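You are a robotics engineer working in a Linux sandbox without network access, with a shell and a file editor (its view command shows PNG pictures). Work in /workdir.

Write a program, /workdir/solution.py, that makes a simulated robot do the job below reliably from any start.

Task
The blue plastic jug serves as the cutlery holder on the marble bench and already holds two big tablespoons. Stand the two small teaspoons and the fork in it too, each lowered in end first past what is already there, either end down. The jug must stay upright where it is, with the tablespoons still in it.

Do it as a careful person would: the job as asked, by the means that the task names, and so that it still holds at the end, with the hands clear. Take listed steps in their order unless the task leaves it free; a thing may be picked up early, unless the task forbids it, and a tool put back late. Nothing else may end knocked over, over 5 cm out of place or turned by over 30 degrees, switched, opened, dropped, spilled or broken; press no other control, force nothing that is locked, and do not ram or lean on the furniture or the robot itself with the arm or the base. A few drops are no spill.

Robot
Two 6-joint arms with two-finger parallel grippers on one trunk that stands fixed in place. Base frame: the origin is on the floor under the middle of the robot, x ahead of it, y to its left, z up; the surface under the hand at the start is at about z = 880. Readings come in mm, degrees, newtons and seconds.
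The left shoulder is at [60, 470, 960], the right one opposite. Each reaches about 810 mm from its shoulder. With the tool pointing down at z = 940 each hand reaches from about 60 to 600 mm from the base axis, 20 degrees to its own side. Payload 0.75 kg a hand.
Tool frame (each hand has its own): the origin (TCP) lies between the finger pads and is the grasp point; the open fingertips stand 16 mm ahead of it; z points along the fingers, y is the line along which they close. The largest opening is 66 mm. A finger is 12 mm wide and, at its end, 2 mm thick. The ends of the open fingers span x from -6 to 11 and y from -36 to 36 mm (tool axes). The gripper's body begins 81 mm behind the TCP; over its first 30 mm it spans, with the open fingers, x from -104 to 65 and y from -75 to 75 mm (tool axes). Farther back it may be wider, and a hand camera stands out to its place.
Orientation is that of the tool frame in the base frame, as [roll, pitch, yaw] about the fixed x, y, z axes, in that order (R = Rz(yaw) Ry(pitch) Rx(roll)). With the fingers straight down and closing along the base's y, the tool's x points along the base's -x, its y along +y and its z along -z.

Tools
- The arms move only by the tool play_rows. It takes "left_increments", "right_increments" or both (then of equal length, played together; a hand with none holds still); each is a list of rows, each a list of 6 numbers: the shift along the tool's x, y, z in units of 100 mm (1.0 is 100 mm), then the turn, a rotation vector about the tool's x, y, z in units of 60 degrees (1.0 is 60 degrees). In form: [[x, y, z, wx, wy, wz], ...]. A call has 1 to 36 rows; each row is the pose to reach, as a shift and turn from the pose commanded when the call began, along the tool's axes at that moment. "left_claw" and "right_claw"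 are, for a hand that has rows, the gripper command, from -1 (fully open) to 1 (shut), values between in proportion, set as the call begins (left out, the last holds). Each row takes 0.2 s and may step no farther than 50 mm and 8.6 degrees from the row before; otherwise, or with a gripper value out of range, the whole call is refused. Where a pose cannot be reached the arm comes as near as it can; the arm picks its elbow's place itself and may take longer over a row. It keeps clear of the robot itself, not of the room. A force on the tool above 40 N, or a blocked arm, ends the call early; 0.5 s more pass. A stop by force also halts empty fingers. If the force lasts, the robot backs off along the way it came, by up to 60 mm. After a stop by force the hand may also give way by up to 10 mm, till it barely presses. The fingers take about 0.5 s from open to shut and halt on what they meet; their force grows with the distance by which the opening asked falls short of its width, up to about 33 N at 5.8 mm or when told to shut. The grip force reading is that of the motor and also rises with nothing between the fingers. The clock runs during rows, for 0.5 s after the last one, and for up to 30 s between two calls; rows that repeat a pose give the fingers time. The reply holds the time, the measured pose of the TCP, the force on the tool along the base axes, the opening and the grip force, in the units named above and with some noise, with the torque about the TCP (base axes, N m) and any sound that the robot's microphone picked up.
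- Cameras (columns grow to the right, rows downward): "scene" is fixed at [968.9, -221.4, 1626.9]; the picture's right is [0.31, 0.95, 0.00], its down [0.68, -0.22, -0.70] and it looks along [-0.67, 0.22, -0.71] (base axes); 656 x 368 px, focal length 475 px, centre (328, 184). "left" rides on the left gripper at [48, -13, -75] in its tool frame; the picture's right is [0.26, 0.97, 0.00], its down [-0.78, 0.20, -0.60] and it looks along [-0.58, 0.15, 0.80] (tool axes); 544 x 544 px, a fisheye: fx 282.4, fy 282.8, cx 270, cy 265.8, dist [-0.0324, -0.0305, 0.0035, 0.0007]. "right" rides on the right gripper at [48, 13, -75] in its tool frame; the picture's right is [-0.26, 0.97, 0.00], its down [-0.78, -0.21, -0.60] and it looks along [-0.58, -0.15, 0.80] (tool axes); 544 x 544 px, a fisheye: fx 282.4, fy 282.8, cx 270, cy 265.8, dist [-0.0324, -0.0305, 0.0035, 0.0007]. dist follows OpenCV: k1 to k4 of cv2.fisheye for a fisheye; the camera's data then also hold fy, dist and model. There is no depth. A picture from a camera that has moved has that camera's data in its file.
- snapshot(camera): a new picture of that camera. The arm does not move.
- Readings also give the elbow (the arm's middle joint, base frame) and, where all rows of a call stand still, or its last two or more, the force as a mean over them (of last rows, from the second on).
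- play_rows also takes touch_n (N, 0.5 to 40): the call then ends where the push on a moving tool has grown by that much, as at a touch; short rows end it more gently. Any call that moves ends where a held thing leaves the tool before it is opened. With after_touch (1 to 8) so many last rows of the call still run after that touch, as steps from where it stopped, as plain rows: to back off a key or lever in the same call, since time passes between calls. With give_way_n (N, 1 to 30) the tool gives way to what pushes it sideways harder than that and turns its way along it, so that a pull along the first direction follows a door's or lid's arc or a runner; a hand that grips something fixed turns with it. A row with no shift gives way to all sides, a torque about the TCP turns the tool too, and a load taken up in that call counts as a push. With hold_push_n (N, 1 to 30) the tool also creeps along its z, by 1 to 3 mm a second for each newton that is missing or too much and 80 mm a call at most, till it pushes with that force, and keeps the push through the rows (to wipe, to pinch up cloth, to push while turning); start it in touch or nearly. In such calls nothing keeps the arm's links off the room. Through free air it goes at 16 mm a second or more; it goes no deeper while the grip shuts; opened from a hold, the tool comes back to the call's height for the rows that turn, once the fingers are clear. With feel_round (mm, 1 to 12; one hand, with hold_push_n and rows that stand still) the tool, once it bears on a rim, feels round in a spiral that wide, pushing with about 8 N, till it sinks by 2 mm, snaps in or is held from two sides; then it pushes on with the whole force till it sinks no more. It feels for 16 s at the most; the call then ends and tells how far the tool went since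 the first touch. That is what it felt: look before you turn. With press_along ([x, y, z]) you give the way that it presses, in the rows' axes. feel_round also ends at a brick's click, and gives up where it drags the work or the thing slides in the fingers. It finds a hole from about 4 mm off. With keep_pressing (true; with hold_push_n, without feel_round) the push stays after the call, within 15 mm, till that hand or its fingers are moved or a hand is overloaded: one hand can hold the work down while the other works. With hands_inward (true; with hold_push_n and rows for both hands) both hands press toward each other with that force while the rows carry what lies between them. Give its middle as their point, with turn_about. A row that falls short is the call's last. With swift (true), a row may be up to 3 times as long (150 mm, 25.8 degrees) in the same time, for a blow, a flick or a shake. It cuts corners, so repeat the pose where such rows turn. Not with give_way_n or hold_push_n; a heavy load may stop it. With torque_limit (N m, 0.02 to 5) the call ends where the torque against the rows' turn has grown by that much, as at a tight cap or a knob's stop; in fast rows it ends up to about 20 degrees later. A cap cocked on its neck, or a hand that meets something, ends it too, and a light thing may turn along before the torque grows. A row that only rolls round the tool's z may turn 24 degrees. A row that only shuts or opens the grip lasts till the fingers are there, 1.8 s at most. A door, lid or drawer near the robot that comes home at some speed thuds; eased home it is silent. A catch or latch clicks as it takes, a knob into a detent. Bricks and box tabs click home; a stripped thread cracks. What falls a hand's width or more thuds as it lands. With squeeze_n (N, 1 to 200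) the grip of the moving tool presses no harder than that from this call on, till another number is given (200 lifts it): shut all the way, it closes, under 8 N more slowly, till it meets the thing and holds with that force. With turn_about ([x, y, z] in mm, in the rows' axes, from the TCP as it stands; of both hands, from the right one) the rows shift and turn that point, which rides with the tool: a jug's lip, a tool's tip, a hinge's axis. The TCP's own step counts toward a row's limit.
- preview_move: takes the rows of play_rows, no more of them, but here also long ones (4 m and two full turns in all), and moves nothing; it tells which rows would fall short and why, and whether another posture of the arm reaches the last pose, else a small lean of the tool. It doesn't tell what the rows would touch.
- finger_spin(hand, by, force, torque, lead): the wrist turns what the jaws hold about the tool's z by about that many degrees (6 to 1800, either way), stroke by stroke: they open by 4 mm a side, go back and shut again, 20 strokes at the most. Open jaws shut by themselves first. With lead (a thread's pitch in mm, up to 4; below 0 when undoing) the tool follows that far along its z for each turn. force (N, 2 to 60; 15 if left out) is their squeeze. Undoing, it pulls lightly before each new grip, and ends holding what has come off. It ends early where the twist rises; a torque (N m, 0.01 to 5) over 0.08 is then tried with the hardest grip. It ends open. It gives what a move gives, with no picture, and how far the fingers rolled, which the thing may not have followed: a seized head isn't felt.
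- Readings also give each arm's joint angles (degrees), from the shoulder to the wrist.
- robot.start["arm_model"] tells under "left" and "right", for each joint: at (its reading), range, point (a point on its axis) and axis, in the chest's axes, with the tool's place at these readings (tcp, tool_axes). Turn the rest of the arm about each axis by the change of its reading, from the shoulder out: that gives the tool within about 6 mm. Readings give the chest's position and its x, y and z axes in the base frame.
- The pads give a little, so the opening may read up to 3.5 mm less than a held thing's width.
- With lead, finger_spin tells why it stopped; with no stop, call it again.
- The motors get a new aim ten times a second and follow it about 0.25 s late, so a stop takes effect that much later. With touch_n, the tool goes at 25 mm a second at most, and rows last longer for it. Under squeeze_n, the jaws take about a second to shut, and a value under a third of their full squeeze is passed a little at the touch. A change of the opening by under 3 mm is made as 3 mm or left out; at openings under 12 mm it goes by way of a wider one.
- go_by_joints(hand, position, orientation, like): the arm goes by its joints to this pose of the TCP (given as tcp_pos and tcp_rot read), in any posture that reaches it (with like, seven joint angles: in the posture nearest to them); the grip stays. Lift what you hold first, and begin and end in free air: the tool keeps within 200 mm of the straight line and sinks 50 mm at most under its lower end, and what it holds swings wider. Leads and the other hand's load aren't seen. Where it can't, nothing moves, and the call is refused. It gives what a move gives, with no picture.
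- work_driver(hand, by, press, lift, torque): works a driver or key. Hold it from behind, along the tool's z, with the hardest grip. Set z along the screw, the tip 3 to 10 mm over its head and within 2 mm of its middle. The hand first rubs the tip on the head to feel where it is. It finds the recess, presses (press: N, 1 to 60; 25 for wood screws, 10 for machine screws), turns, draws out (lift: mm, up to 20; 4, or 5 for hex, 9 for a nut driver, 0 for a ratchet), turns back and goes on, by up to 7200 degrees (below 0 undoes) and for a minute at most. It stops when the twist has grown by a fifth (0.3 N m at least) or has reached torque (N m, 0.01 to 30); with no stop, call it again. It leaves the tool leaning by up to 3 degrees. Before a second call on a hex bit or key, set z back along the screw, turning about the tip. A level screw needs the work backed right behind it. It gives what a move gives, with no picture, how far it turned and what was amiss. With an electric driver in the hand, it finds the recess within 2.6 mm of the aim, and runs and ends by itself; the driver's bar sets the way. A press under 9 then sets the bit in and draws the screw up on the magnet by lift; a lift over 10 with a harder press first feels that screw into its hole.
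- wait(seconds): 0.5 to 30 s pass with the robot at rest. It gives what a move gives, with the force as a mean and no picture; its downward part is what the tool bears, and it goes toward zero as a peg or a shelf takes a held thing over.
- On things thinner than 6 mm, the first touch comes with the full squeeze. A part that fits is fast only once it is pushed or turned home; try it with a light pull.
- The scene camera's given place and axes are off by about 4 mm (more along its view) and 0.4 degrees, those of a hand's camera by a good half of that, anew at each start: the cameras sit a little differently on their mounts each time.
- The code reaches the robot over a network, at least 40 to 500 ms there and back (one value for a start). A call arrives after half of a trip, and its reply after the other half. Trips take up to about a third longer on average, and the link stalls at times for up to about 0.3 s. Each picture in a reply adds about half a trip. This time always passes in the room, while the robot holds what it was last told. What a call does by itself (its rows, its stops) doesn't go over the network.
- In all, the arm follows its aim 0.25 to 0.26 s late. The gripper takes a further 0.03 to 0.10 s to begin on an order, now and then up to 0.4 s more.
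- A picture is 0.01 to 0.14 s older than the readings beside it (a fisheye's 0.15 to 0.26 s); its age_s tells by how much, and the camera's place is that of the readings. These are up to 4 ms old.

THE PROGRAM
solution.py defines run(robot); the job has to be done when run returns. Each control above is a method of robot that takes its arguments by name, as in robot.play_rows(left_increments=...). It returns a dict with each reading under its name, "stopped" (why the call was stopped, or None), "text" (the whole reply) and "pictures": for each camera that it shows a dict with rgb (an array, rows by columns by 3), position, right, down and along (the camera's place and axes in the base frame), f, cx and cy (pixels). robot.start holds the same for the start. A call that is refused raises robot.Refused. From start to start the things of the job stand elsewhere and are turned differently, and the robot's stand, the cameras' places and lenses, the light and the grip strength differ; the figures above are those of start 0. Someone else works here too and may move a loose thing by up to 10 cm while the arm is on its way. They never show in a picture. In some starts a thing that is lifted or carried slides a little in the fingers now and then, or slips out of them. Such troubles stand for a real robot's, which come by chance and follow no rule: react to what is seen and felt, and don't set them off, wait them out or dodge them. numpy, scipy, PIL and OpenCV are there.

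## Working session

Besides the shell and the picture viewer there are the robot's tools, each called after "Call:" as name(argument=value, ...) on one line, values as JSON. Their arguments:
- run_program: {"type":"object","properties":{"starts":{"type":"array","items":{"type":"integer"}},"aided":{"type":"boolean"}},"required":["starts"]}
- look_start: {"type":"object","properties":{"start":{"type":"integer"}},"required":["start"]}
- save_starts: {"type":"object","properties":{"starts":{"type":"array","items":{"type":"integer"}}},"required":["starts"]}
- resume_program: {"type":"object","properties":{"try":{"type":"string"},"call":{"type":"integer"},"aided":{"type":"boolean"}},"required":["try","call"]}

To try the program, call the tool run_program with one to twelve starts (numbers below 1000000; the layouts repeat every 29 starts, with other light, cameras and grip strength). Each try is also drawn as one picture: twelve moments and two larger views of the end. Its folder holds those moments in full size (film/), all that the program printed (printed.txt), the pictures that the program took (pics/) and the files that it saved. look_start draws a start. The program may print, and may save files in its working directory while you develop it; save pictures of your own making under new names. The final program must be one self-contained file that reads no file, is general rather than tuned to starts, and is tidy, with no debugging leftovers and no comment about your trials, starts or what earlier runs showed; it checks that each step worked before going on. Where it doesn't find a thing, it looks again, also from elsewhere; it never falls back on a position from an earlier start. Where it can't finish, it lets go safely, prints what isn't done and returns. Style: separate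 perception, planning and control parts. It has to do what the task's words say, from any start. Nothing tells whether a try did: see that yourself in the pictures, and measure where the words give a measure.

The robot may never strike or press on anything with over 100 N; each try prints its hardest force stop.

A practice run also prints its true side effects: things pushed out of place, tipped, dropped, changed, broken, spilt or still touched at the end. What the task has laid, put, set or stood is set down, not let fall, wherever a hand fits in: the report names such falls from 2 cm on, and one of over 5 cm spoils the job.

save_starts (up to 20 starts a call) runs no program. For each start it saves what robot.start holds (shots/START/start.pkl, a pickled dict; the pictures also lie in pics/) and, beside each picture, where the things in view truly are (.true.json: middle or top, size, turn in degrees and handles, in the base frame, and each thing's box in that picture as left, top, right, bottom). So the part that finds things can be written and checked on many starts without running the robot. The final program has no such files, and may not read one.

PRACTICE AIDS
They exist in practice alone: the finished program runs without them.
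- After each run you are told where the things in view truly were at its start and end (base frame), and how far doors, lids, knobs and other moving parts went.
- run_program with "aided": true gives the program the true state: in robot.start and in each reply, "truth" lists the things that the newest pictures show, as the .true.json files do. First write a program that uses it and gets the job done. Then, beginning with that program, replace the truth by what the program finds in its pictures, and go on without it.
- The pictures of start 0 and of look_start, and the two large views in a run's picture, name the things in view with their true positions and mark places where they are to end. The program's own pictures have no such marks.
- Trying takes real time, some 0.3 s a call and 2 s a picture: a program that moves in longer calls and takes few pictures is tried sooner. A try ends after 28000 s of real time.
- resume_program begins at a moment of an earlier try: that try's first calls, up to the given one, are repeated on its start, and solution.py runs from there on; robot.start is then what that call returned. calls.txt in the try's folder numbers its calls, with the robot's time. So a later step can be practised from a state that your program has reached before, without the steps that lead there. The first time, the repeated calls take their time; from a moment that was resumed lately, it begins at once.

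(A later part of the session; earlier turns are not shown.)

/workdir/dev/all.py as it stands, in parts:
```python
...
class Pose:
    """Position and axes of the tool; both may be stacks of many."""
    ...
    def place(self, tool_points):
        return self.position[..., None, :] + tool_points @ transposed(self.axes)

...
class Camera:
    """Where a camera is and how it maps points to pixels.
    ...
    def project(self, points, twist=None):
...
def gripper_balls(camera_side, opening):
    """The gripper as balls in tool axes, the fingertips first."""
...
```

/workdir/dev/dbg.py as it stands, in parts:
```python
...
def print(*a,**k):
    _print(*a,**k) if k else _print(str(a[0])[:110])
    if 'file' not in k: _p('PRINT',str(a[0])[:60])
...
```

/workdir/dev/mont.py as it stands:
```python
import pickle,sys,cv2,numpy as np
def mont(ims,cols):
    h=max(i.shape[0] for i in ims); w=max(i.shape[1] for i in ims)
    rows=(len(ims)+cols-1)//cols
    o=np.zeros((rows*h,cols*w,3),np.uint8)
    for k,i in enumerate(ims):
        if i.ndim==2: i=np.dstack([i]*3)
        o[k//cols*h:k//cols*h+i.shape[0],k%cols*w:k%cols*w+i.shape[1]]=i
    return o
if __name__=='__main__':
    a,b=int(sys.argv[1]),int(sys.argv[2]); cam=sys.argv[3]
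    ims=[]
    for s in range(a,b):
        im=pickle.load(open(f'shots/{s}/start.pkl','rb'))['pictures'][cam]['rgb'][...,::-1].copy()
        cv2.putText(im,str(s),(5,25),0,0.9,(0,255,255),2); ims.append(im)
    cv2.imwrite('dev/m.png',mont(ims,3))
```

```bash
cd /workdir; cat dev/lib.py dev/sub.py dev/show.py dev/x2.py; cat dev/t_plan.py; ls runs/015_start0 runs/015_start0/*/ | head -50
```

```text
import glob,pickle,json,sys,time,os
os.environ['OMP_NUM_THREADS']='1'
src=''.join(open(f).read() for f in sorted(glob.glob('/workdir/src/[a-y]_*.py')))
import types
S=types.ModuleType('S'); sys.modules['S']=S
exec(compile(src,'/workdir/dev/all.py','exec'),S.__dict__); open('/workdir/dev/all.py','w').write(src)
from S import *
from mont import mont
np.set_printoptions(suppress=True,precision=1,linewidth=220)
cv2.setNumThreads(1)
def start(s):
    st=pickle.load(open(f'/workdir/shots/{s}/start.pkl','rb')); T={}
    for c in('scene','left','right'):
        for x in json.load(open(f'/workdir/shots/{s}/pics/000_{c}.true.json'))['things']: T[x['name']+str(x.get('centre'))]=x
    return st,list(T.values())
def pose_of(r,h): return Pose(np.array(r[h+'_tcp_pos'],float),Rotation.from_euler('xyz',r[h+'_tcp_rot'],degrees=True).as_matrix())
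def start_view(st,c): return View(st['pictures'][c]) if c=='scene' else View(st['pictures'][c],pose_of(st,c),66)
def sub(path,old,new,count=1):
    path='/workdir/src/'+path
    s=open(path).read(); assert old in s,(path,old); open(path,'w').write(s.replace(old,new,count))
def between(path,a,b,new):
    path='/workdir/src/'+path
    s=open(path).read(); i=s.index(a); j=s.index(b,i) if b else len(s); open(path,'w').write(s[:i]+new+s[j:])
import pickle,sys,cv2,numpy as np,glob
sys.path.insert(0,'/workdir/dev')
from mont import mont
ims=[]; crop=False
for a in sys.argv[1:]:
    if a=='crop': crop=True; continue
    if '_' in a: name=a; log=pickle.load(open(f'/workdir/runs/{a}/log.pkl','rb')); continue
    l=log[int(a)]; im=l['pic']['rgb'][...,::-1].copy()
    if im.shape[1]>544: im=cv2.resize(im,None,fx=400/656,fy=400/656,interpolation=cv2.INTER_AREA)
    elif crop: im=cv2.resize(im[0:300,122:422],(400,400),interpolation=cv2.INTER_CUBIC)
    else: im=cv2.resize(im,(400,400),interpolation=cv2.INTER_AREA)
    cv2.putText(im,f"{name[4:]} #{a} {l.get('tag','')}",(5,18),0,.5,(0,255,255),1); ims.append(im)
cv2.imwrite('/workdir/dev/m.png',mont(ims,min(4,len(ims))))

import pickle
def run(robot):
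    J=Job(robot); L=[]
    J.room.note_jug(find_jug(View(robot.start["pictures"]["scene"])))
    for a in J.arms.values(): a.rear_up()
    J.park()
    l,r=J.arms['left'],J.arms['right']
    l.grip(19)
    for head in (0,90):
        P=Pose(np.array([330,150,1150.]),leaning_tool(head,10)); l.go(l.kinematics.solve(P),J.room)
        t=P.place(np.array([[-20,0,-80.]]))[0]
        eyes=t+np.array([[0,-260,0],[-40,-260,0],[0,-300,0],[-60,-300,30.]])
        p=plan_look(r.body,J.room,r.joints,t,eyes,[0,.3,.3,.6],(5.,15.))
        r.go(p[1],J.room)
        o=robot.snapshot(camera='right'); s=robot.snapshot(camera='scene')
        L.append(dict(pic=o['pictures']['right'],scene=s['pictures']['scene'],left=(l.pose.position,l.pose.axes)))
    pickle.dump(L,open('log.pkl','wb'))
from lib import *
def setup(s):
    st,T=start(s); v=start_view(st,'scene'); room=Room(); foot=find_jug(v); room.jug=Jug(foot)
    J=[x for x in T if x['name']=='measuring jug']
    if not J: return None
    y=J[0]['yaw']; d=wrap(SECTORS-y); room.jug.set_sectors((d>-4)&(d<30),abs(d)<4)
    room.pieces=[Piece(TEASPOON if t['name']=='teaspoon' else FORK,np.r_[t['centre'][:2],884],t['yaw']+90) for t in T if t['name'] in('teaspoon','fork')]
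    room.pieces.sort(key=lambda p:p.shape.length)
    room.take_in(v)
    # stand-in for hand views
    X=room.grid.points; cl=[t for t in T if t['name'] in('tea glass','arak glass','coffee cup')]
    if cl: room.votes[(X[...,0]<cl[0]['centre'][0]-65)&(X[...,0]>room.front_edge)]=1
    room.update_clutter()
    B={h:Body(Kinematics(st,h),np.array([48,13*(1 if h=='right' else -1),-75.])) for h in('left','right')}
    return room,B,y
if __name__=='__main__':
  for s in range(int(sys.argv[1]),int(sys.argv[2])):
    r=setup(s)
    if not r: continue
    room,B,y=r; out=f'{s:2d} e{room.front_edge:.0f}'; t0=time.time()
    for p in list(room.pieces):
        m=plan_move(B,room,p,3.0); out+=' | '+p.shape.name[0]
        if m and m.spot:
            out+=f' R({m.hand[0]}{m.cost:.1f})'; room.pieces[[q is p for q in room.pieces].index(True)]=p=m.spot; m=plan_move(B,room,p,6.0)
        if not m or m.spot: out+=' NONE'; continue
        h=m.grasp.hold(); pl=plan_placing(B[m.hand],room,h); b=replace(B[m.hand],opening=19)
        q=b.kinematics.solve(pl.pose(h,room.jug.foot,0))
        out+=f' {m.hand[0]}{m.grasp.lean:.0f} c{m.cost:.1f}/{pl.cost:.1f} {"U" if m.grasp.spin else ""} s{wrap(pl.side-y):4.0f} r{np.hypot(*pl.foot[:2]):.0f} w{np.linalg.norm(pl.swing):.0f} g{b.clearance(q,room.things_distance):.0f}'
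        room.jug.add(pl.resting(p.shape)); room.pieces=[q for q in room.pieces if q is not p]
    print(out,f'{time.time()-t0:.0f}s',flush=True)
runs/015_start0:
calls.txt
film
film.png
log.pkl
pics
printed.txt
solution.py

runs/015_start0/film/:
00_0s.png
01_5s.png
02_5s.png
03_13s.png
04_19s.png
05_26s.png
06_26s.png
07_26s.png
08_32s.png
09_33s.png
10_33s.png
11_34s.png

runs/015_start0/pics/:
000_left.json
000_left.png
000_right.json
000_right.png
000_scene.json
000_scene.png
014_right.json
014_right.png
015_scene.json
015_scene.png
019_right.json
019_right.png
020_scene.json
020_scene.png
```

```bash
cd /workdir/dev; cat > t_body.py <<'E'
from lib import *
L=pickle.load(open('/workdir/runs/015_start0/log.pkl','rb'))
ims=[]
for l in L:
    cam=Camera(l['pic']); im=l['pic']['rgb'][...,::-1].copy(); s=1.6
    im=cv2.resize(im,None,fx=s,fy=s,interpolation=cv2.INTER_CUBIC); raw=im.copy()
    P=Pose(*l['left']); B=gripper_balls(-1,19)
    c=P.place(B[:,:3]); px=cam.project(c); d=np.linalg.norm(c-cam.position,axis=1)
    for p,r,dd in zip(px,B[:,3],d): cv2.circle(im,tuple((p*s).astype(int)),int(r/dd*282*s),(0,255,255),1)
    for x in range(-120,81,20):
        for z in range(-200,21,20):
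            p=cam.project(P.place(np.array([[x,0,z]],float)))[0]; cv2.circle(raw,tuple((p*s).astype(int)),2,(0,0,255) if x and z!=-80 else (0,255,0),-1)
    ims+=[raw,im]
cv2.imwrite('m.png',np.vstack([np.hstack(ims[:2]),np.hstack(ims[2:])]))
E
python3 t_body.py
```

```text
(no output)
```

View /workdir/dev/m.png

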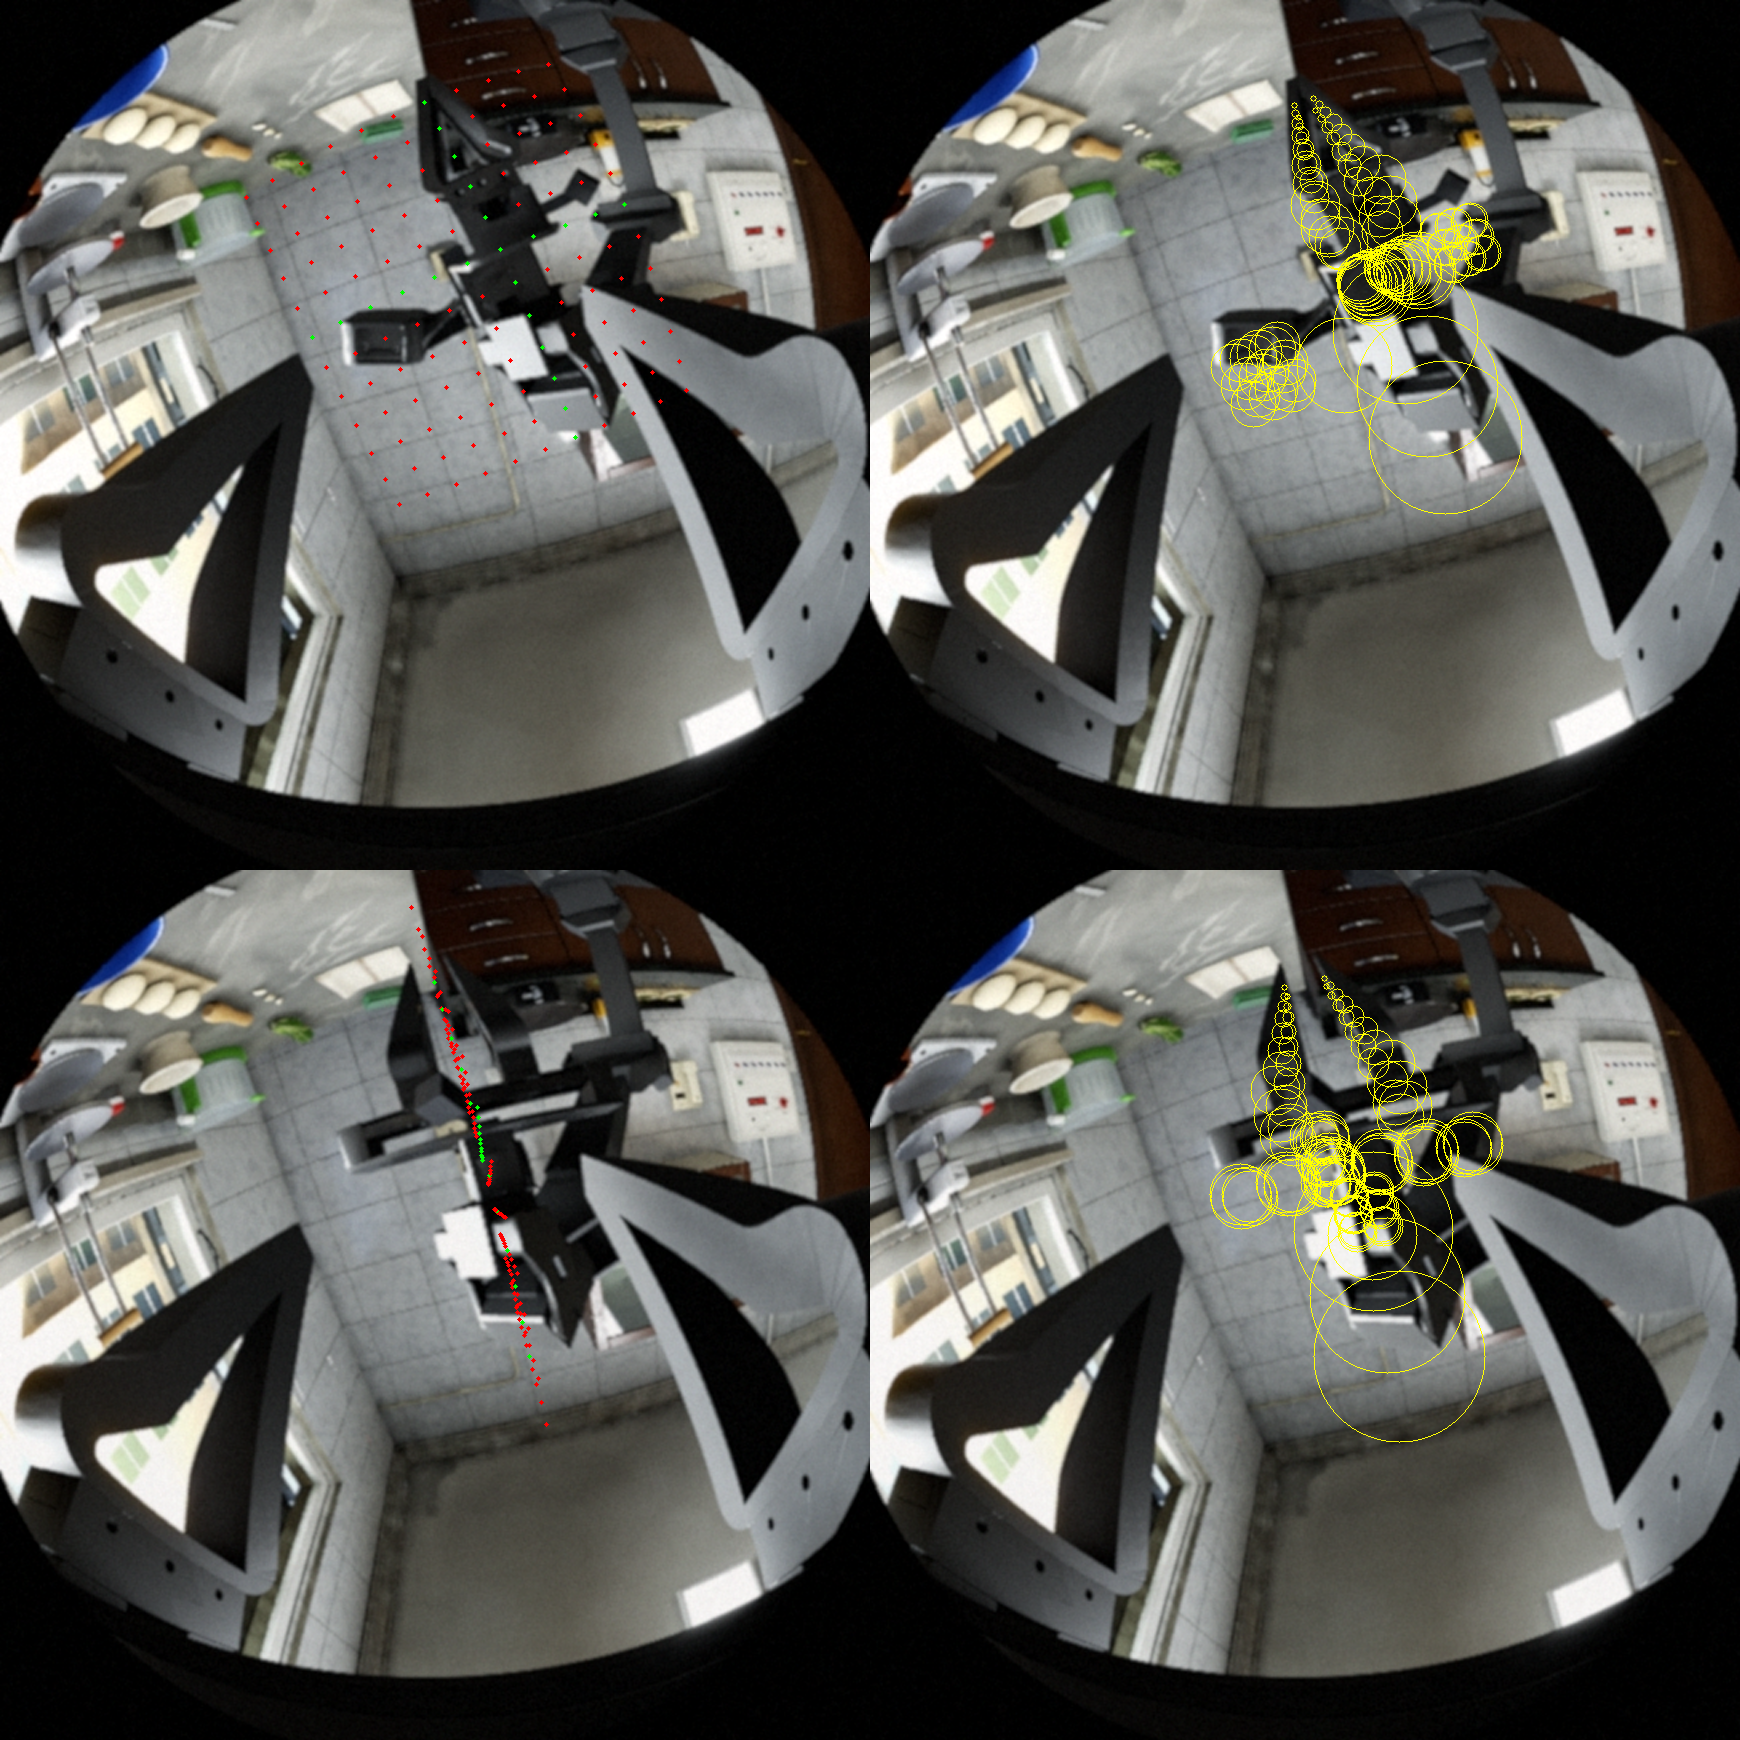

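```bash
cd /workdir/dev; cat > t_body.py <<'E'
from lib import *
L=pickle.load(open('/workdir/runs/015_start0/log.pkl','rb'))
l=L[0]; cam=Camera(l['pic']); im=l['pic']['rgb'][...,::-1].copy(); P=Pose(*l['left'])
print((cam.position-P.position)@P.axes)
x,z=np.meshgrid(np.arange(-130,110,.25),np.arange(-200,50,.25))
pts=P.place(np.c_[x.ravel(),0*x.ravel(),z.ravel()]); px=cam.project(pts).reshape(x.shape+(2,)).astype(np.float32)
o=cv2.remap(im,px[...,0],px[...,1],cv2.INTER_CUBIC); o=(255*(o/255.)**.6).astype(np.uint8)
for X in range(-120,110,20):
    for Z in range(-200,50,20):
        cv2.circle(o,((X+130)*4,(Z+200)*4),2,(0,0,255) if X and Z else (0,255,0),-1)
cv2.imwrite('m.png',o)
E
python3 t_body.py
```

```text
[ -21.6 -252.7  -81.9]
```

View /workdir/dev/m.png

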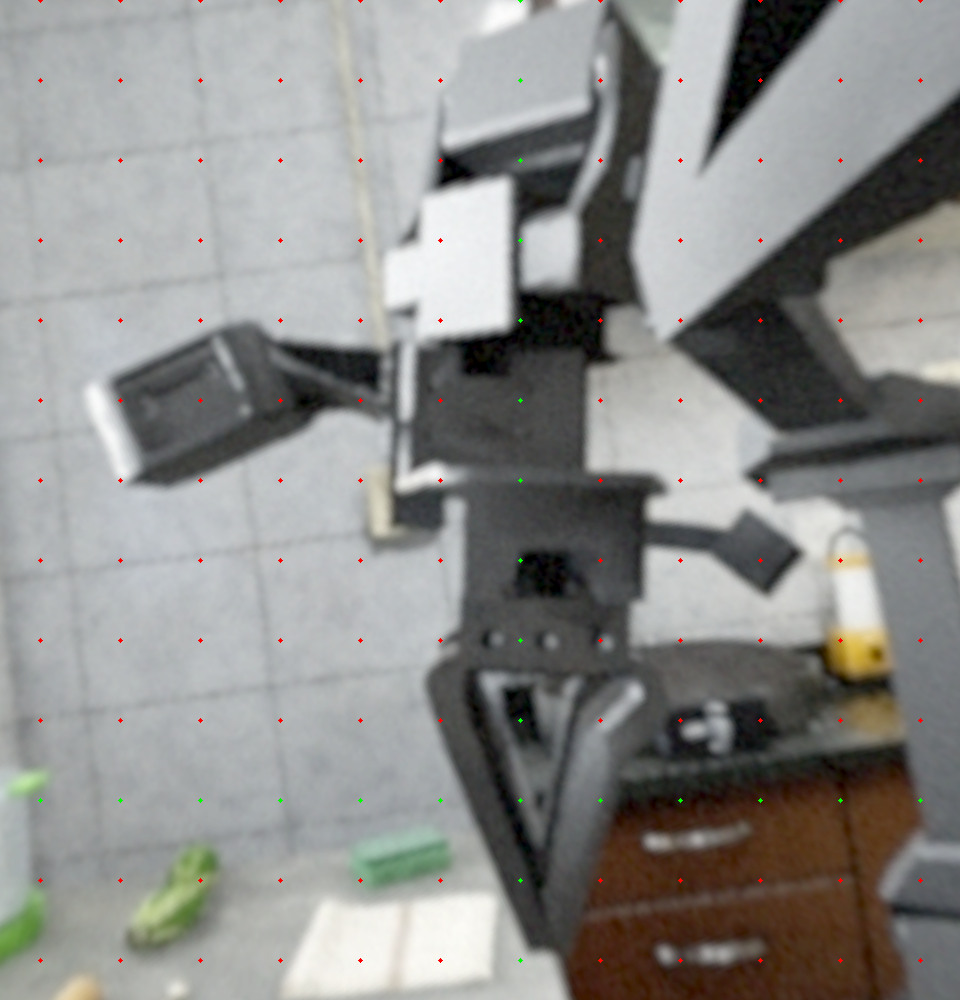

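```bash
cd /workdir; python3 - <<'E'
import pickle
for r in('013_start5','013_start0'):
    L=pickle.load(open(f'runs/{r}/log.pkl','rb'))
    print(r,' '.join(f"{i}:{l['tag'][:9]}" for i,l in enumerate(L)))
E
python3 -c "import mujoco" 2>&1 | tail -1; grep -n "held\|placed" runs/013_start5/trace.txt | cut -c1-200
```

```text
013_start5 0:recover 1:look 2:look 3:take 4:take 5:check 6:stand_in_ 7:check 8:stand_in_ 9:check 10:stand_in_ 11:check 12:stand_in_ 13:check 14:look 15:look 16:take 17:take 18:check 19:stand_in_ 20:check 21:stand_in_ 22:check 23:stand_in_ 24:check 25:stand_in_ 26:check 27:look 28:look 29:take 30:take 31:check 32:stand_in_ 33:recover 34:look 35:look 36:take 37:take 38:check 39:stand_in_ 40:recover 41:look 42:look 43:take 44:take 45:check 46:stand_in_ 47:recover 48:look 49:look 50:take 51:take 52:check 53:stand_in_ 54:recover 55:look 56:look 57:take 58:take 59:check 60:stand_in_ 61:check 62:stand_in_ 63:check 64:stand_in_ 65:check 66:stand_in_ 67:check
013_start0 0:recover 1:look 2:look 3:take 4:take 5:check 6:stand_in_ 7:check 8:stand_in_ 9:check 10:stand_in_ 11:check 12:stand_in_ 13:check 14:look 15:look 16:take 17:take 18:check 19:stand_in_ 20:check 21:stand_in_ 22:check 23:stand_in_ 24:check 25:stand_in_ 26:check 27:look 28:look 29:take 30:take 31:check 32:look 33:take 34:take 35:recover 36:look 37:look 38:take 39:take 40:recover 41:look 42:look 43:take 44:take 45:recover 46:look 47:look 48:take 49:take 50:recover 51:look 52:look 53:take 54:take 55:recover 56:look 57:look 58:take 59:take 60:recover 61:look 62:look 63:take 64:take 65:recover 66:look 67:look 68:take 69:take 70:recover 71:look 72:look 73:take 74:take 75:recover 76:look 77:look 78:take 79:take 80:recover 81:look 82:look 83:take 84:take 85:recover 86:look 87:look 88:take 89:take 90:recover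 91:look 92:look 93:take 94:take 95:recover 96:look 97:look 98:take 99:take 100:check 101:stand_in_ 102:check 103:stand_in_ 104:check 105:stand_in_ 106:check 107:stand_in_ 108:check 109:look
12:[   45]    held #5 w 9.5 model [338.9 355.5 927.2] true-model [-4.9 -2.5 -6.2] dyaw-1 dtilt-2 [917.0, 926.0] jug []
14:[   56]    held #7 w 9.5 model [ 270.7  130.1 1098.3] true-model [-0.7 -0.1 -6.3] dyaw-0 dtilt2 [1031.0, 1153.0] jug [302.0, 122.0]
16:[   58]    held #9 w 9.5 model [ 270.2  123.8 1026.7] true-model [-0.2  1.2 -5.7] dyaw-1 dtilt2 [959.0, 1082.0] jug []
18:[   61]    held #11 w 9.5 model [263.7 119.3 985.2] true-model [-0.7  1.7 -6.2] dyaw0 dtilt2 [917.0, 1041.0] jug []
21:[   67]    held #13 w 9.5 model [264.5 120.6 951. ] true-model [-0.5  2.4 -6. ] dyaw0 dtilt2 [883.0, 1007.0] jug []
23:[   69] placed [-18.4   0.    4. ] side 180.0 swing [-13.3  -8.9   0. ] c1.7
36:[  104]    held #18 w 9.9 model [453.2 425.2 925.7] true-model [ 7.8 -4.2  2.3] dyaw-2 dtilt-1 [924.0, 933.0] jug []
38:[  113]    held #20 w 9.9 model [ 296.   104.9 1100.2] true-model [ 2.  -0.9 -9.2] dyaw-1 dtilt1 [1029.0, 1153.0] jug []
40:[  116]    held #22 w 9.9 model [ 294.7   94.2 1030.5] true-model [ 1.3 -0.2 -9.5] dyaw-1 dtilt1 [959.0, 1083.0] jug []
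42:[  118]    held #24 w 9.9 model [293.4  83.6 984. ] true-model [  1.6   0.4 -10. ] dyaw-2 dtilt1 [912.0, 1036.0] jug [302.0, 122.0]
45:[  123]    held #26 w 9.9 model [295.1  83.  954.6] true-model [ 0.9  2.  -9.6] dyaw-1 dtilt-1 [884.0, 1007.0] jug [302.0, 122.0]
47:[  126] placed [ -3.8 -21.6   4. ] side 260.0 swing [0. 0. 0.] c1.9
61:[  165]    held #31 w 5.4 model [ 393.7 -223.3  917.7] true-model [4.3 0.3 6.3] dyaw-1 dtilt-3 [920.0, 929.0] jug [302.0, 122.0]
78:[  243]    held #38 w 5.4 model [319.2 -78.9 911.2] true-model [2.8 2.9 7.8] dyaw-1 dtilt-3 [914.0, 923.0] jug []
95:[  323]    held #45 w 5.4 model [349.1 -80.9 909. ] true-model [2.9 3.9 8. ] dyaw-2 dtilt-3 [912.0, 922.0] jug []
112:[  401]    held #52 w 5.4 model [374.7 -78.6 903. ] true-model [3.3 1.6 8. ] dyaw-1 dtilt-2 [907.0, 915.0] jug []
129:[  478]    held #59 w 5.4 model [351.8 -84.1 907.2] true-model [3.2 3.1 7.8] dyaw-1 dtilt-2 [910.0, 920.0] jug []
131:[  489]    held #61 w 5.1 model [ 311.9  111.  1121.8] true-model [ 0.1 -2.  -2.8] dyaw-1 dtilt-1 [1023.0, 1216.0] jug []
133:[  492]    held #63 w 5.1 model [ 321.3  134.5 1053.8] true-model [-1.3 -2.5 -2.8] dyaw-1 dtilt-1 [955.0, 1148.0] jug []
135:[  494]    held #65 w 5.1 model [ 335.4  152.9 1004.9] true-model [-1.4 -1.9 -2.9] dyaw-1 dtilt-1 [907.0, 1098.0] jug []
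138:[  499]    held #67 w 5.1 model [335.9 152.7 981.5] true-model [-0.9 -2.7 -2.5] dyaw-1 dtilt-2 [884.0, 1075.0] jug [302.0, 122.0]
140:[  501] placed [15.1 18.   4. ] side 50.0 swing [14.9 -5.9  0. ] c1.8
```

```bash
cd /workdir; python3 dev/show.py 013_start5 6 8 12 14 27 32 60 66 013_start0 14 27 102 109
```

```text
(no output)
```

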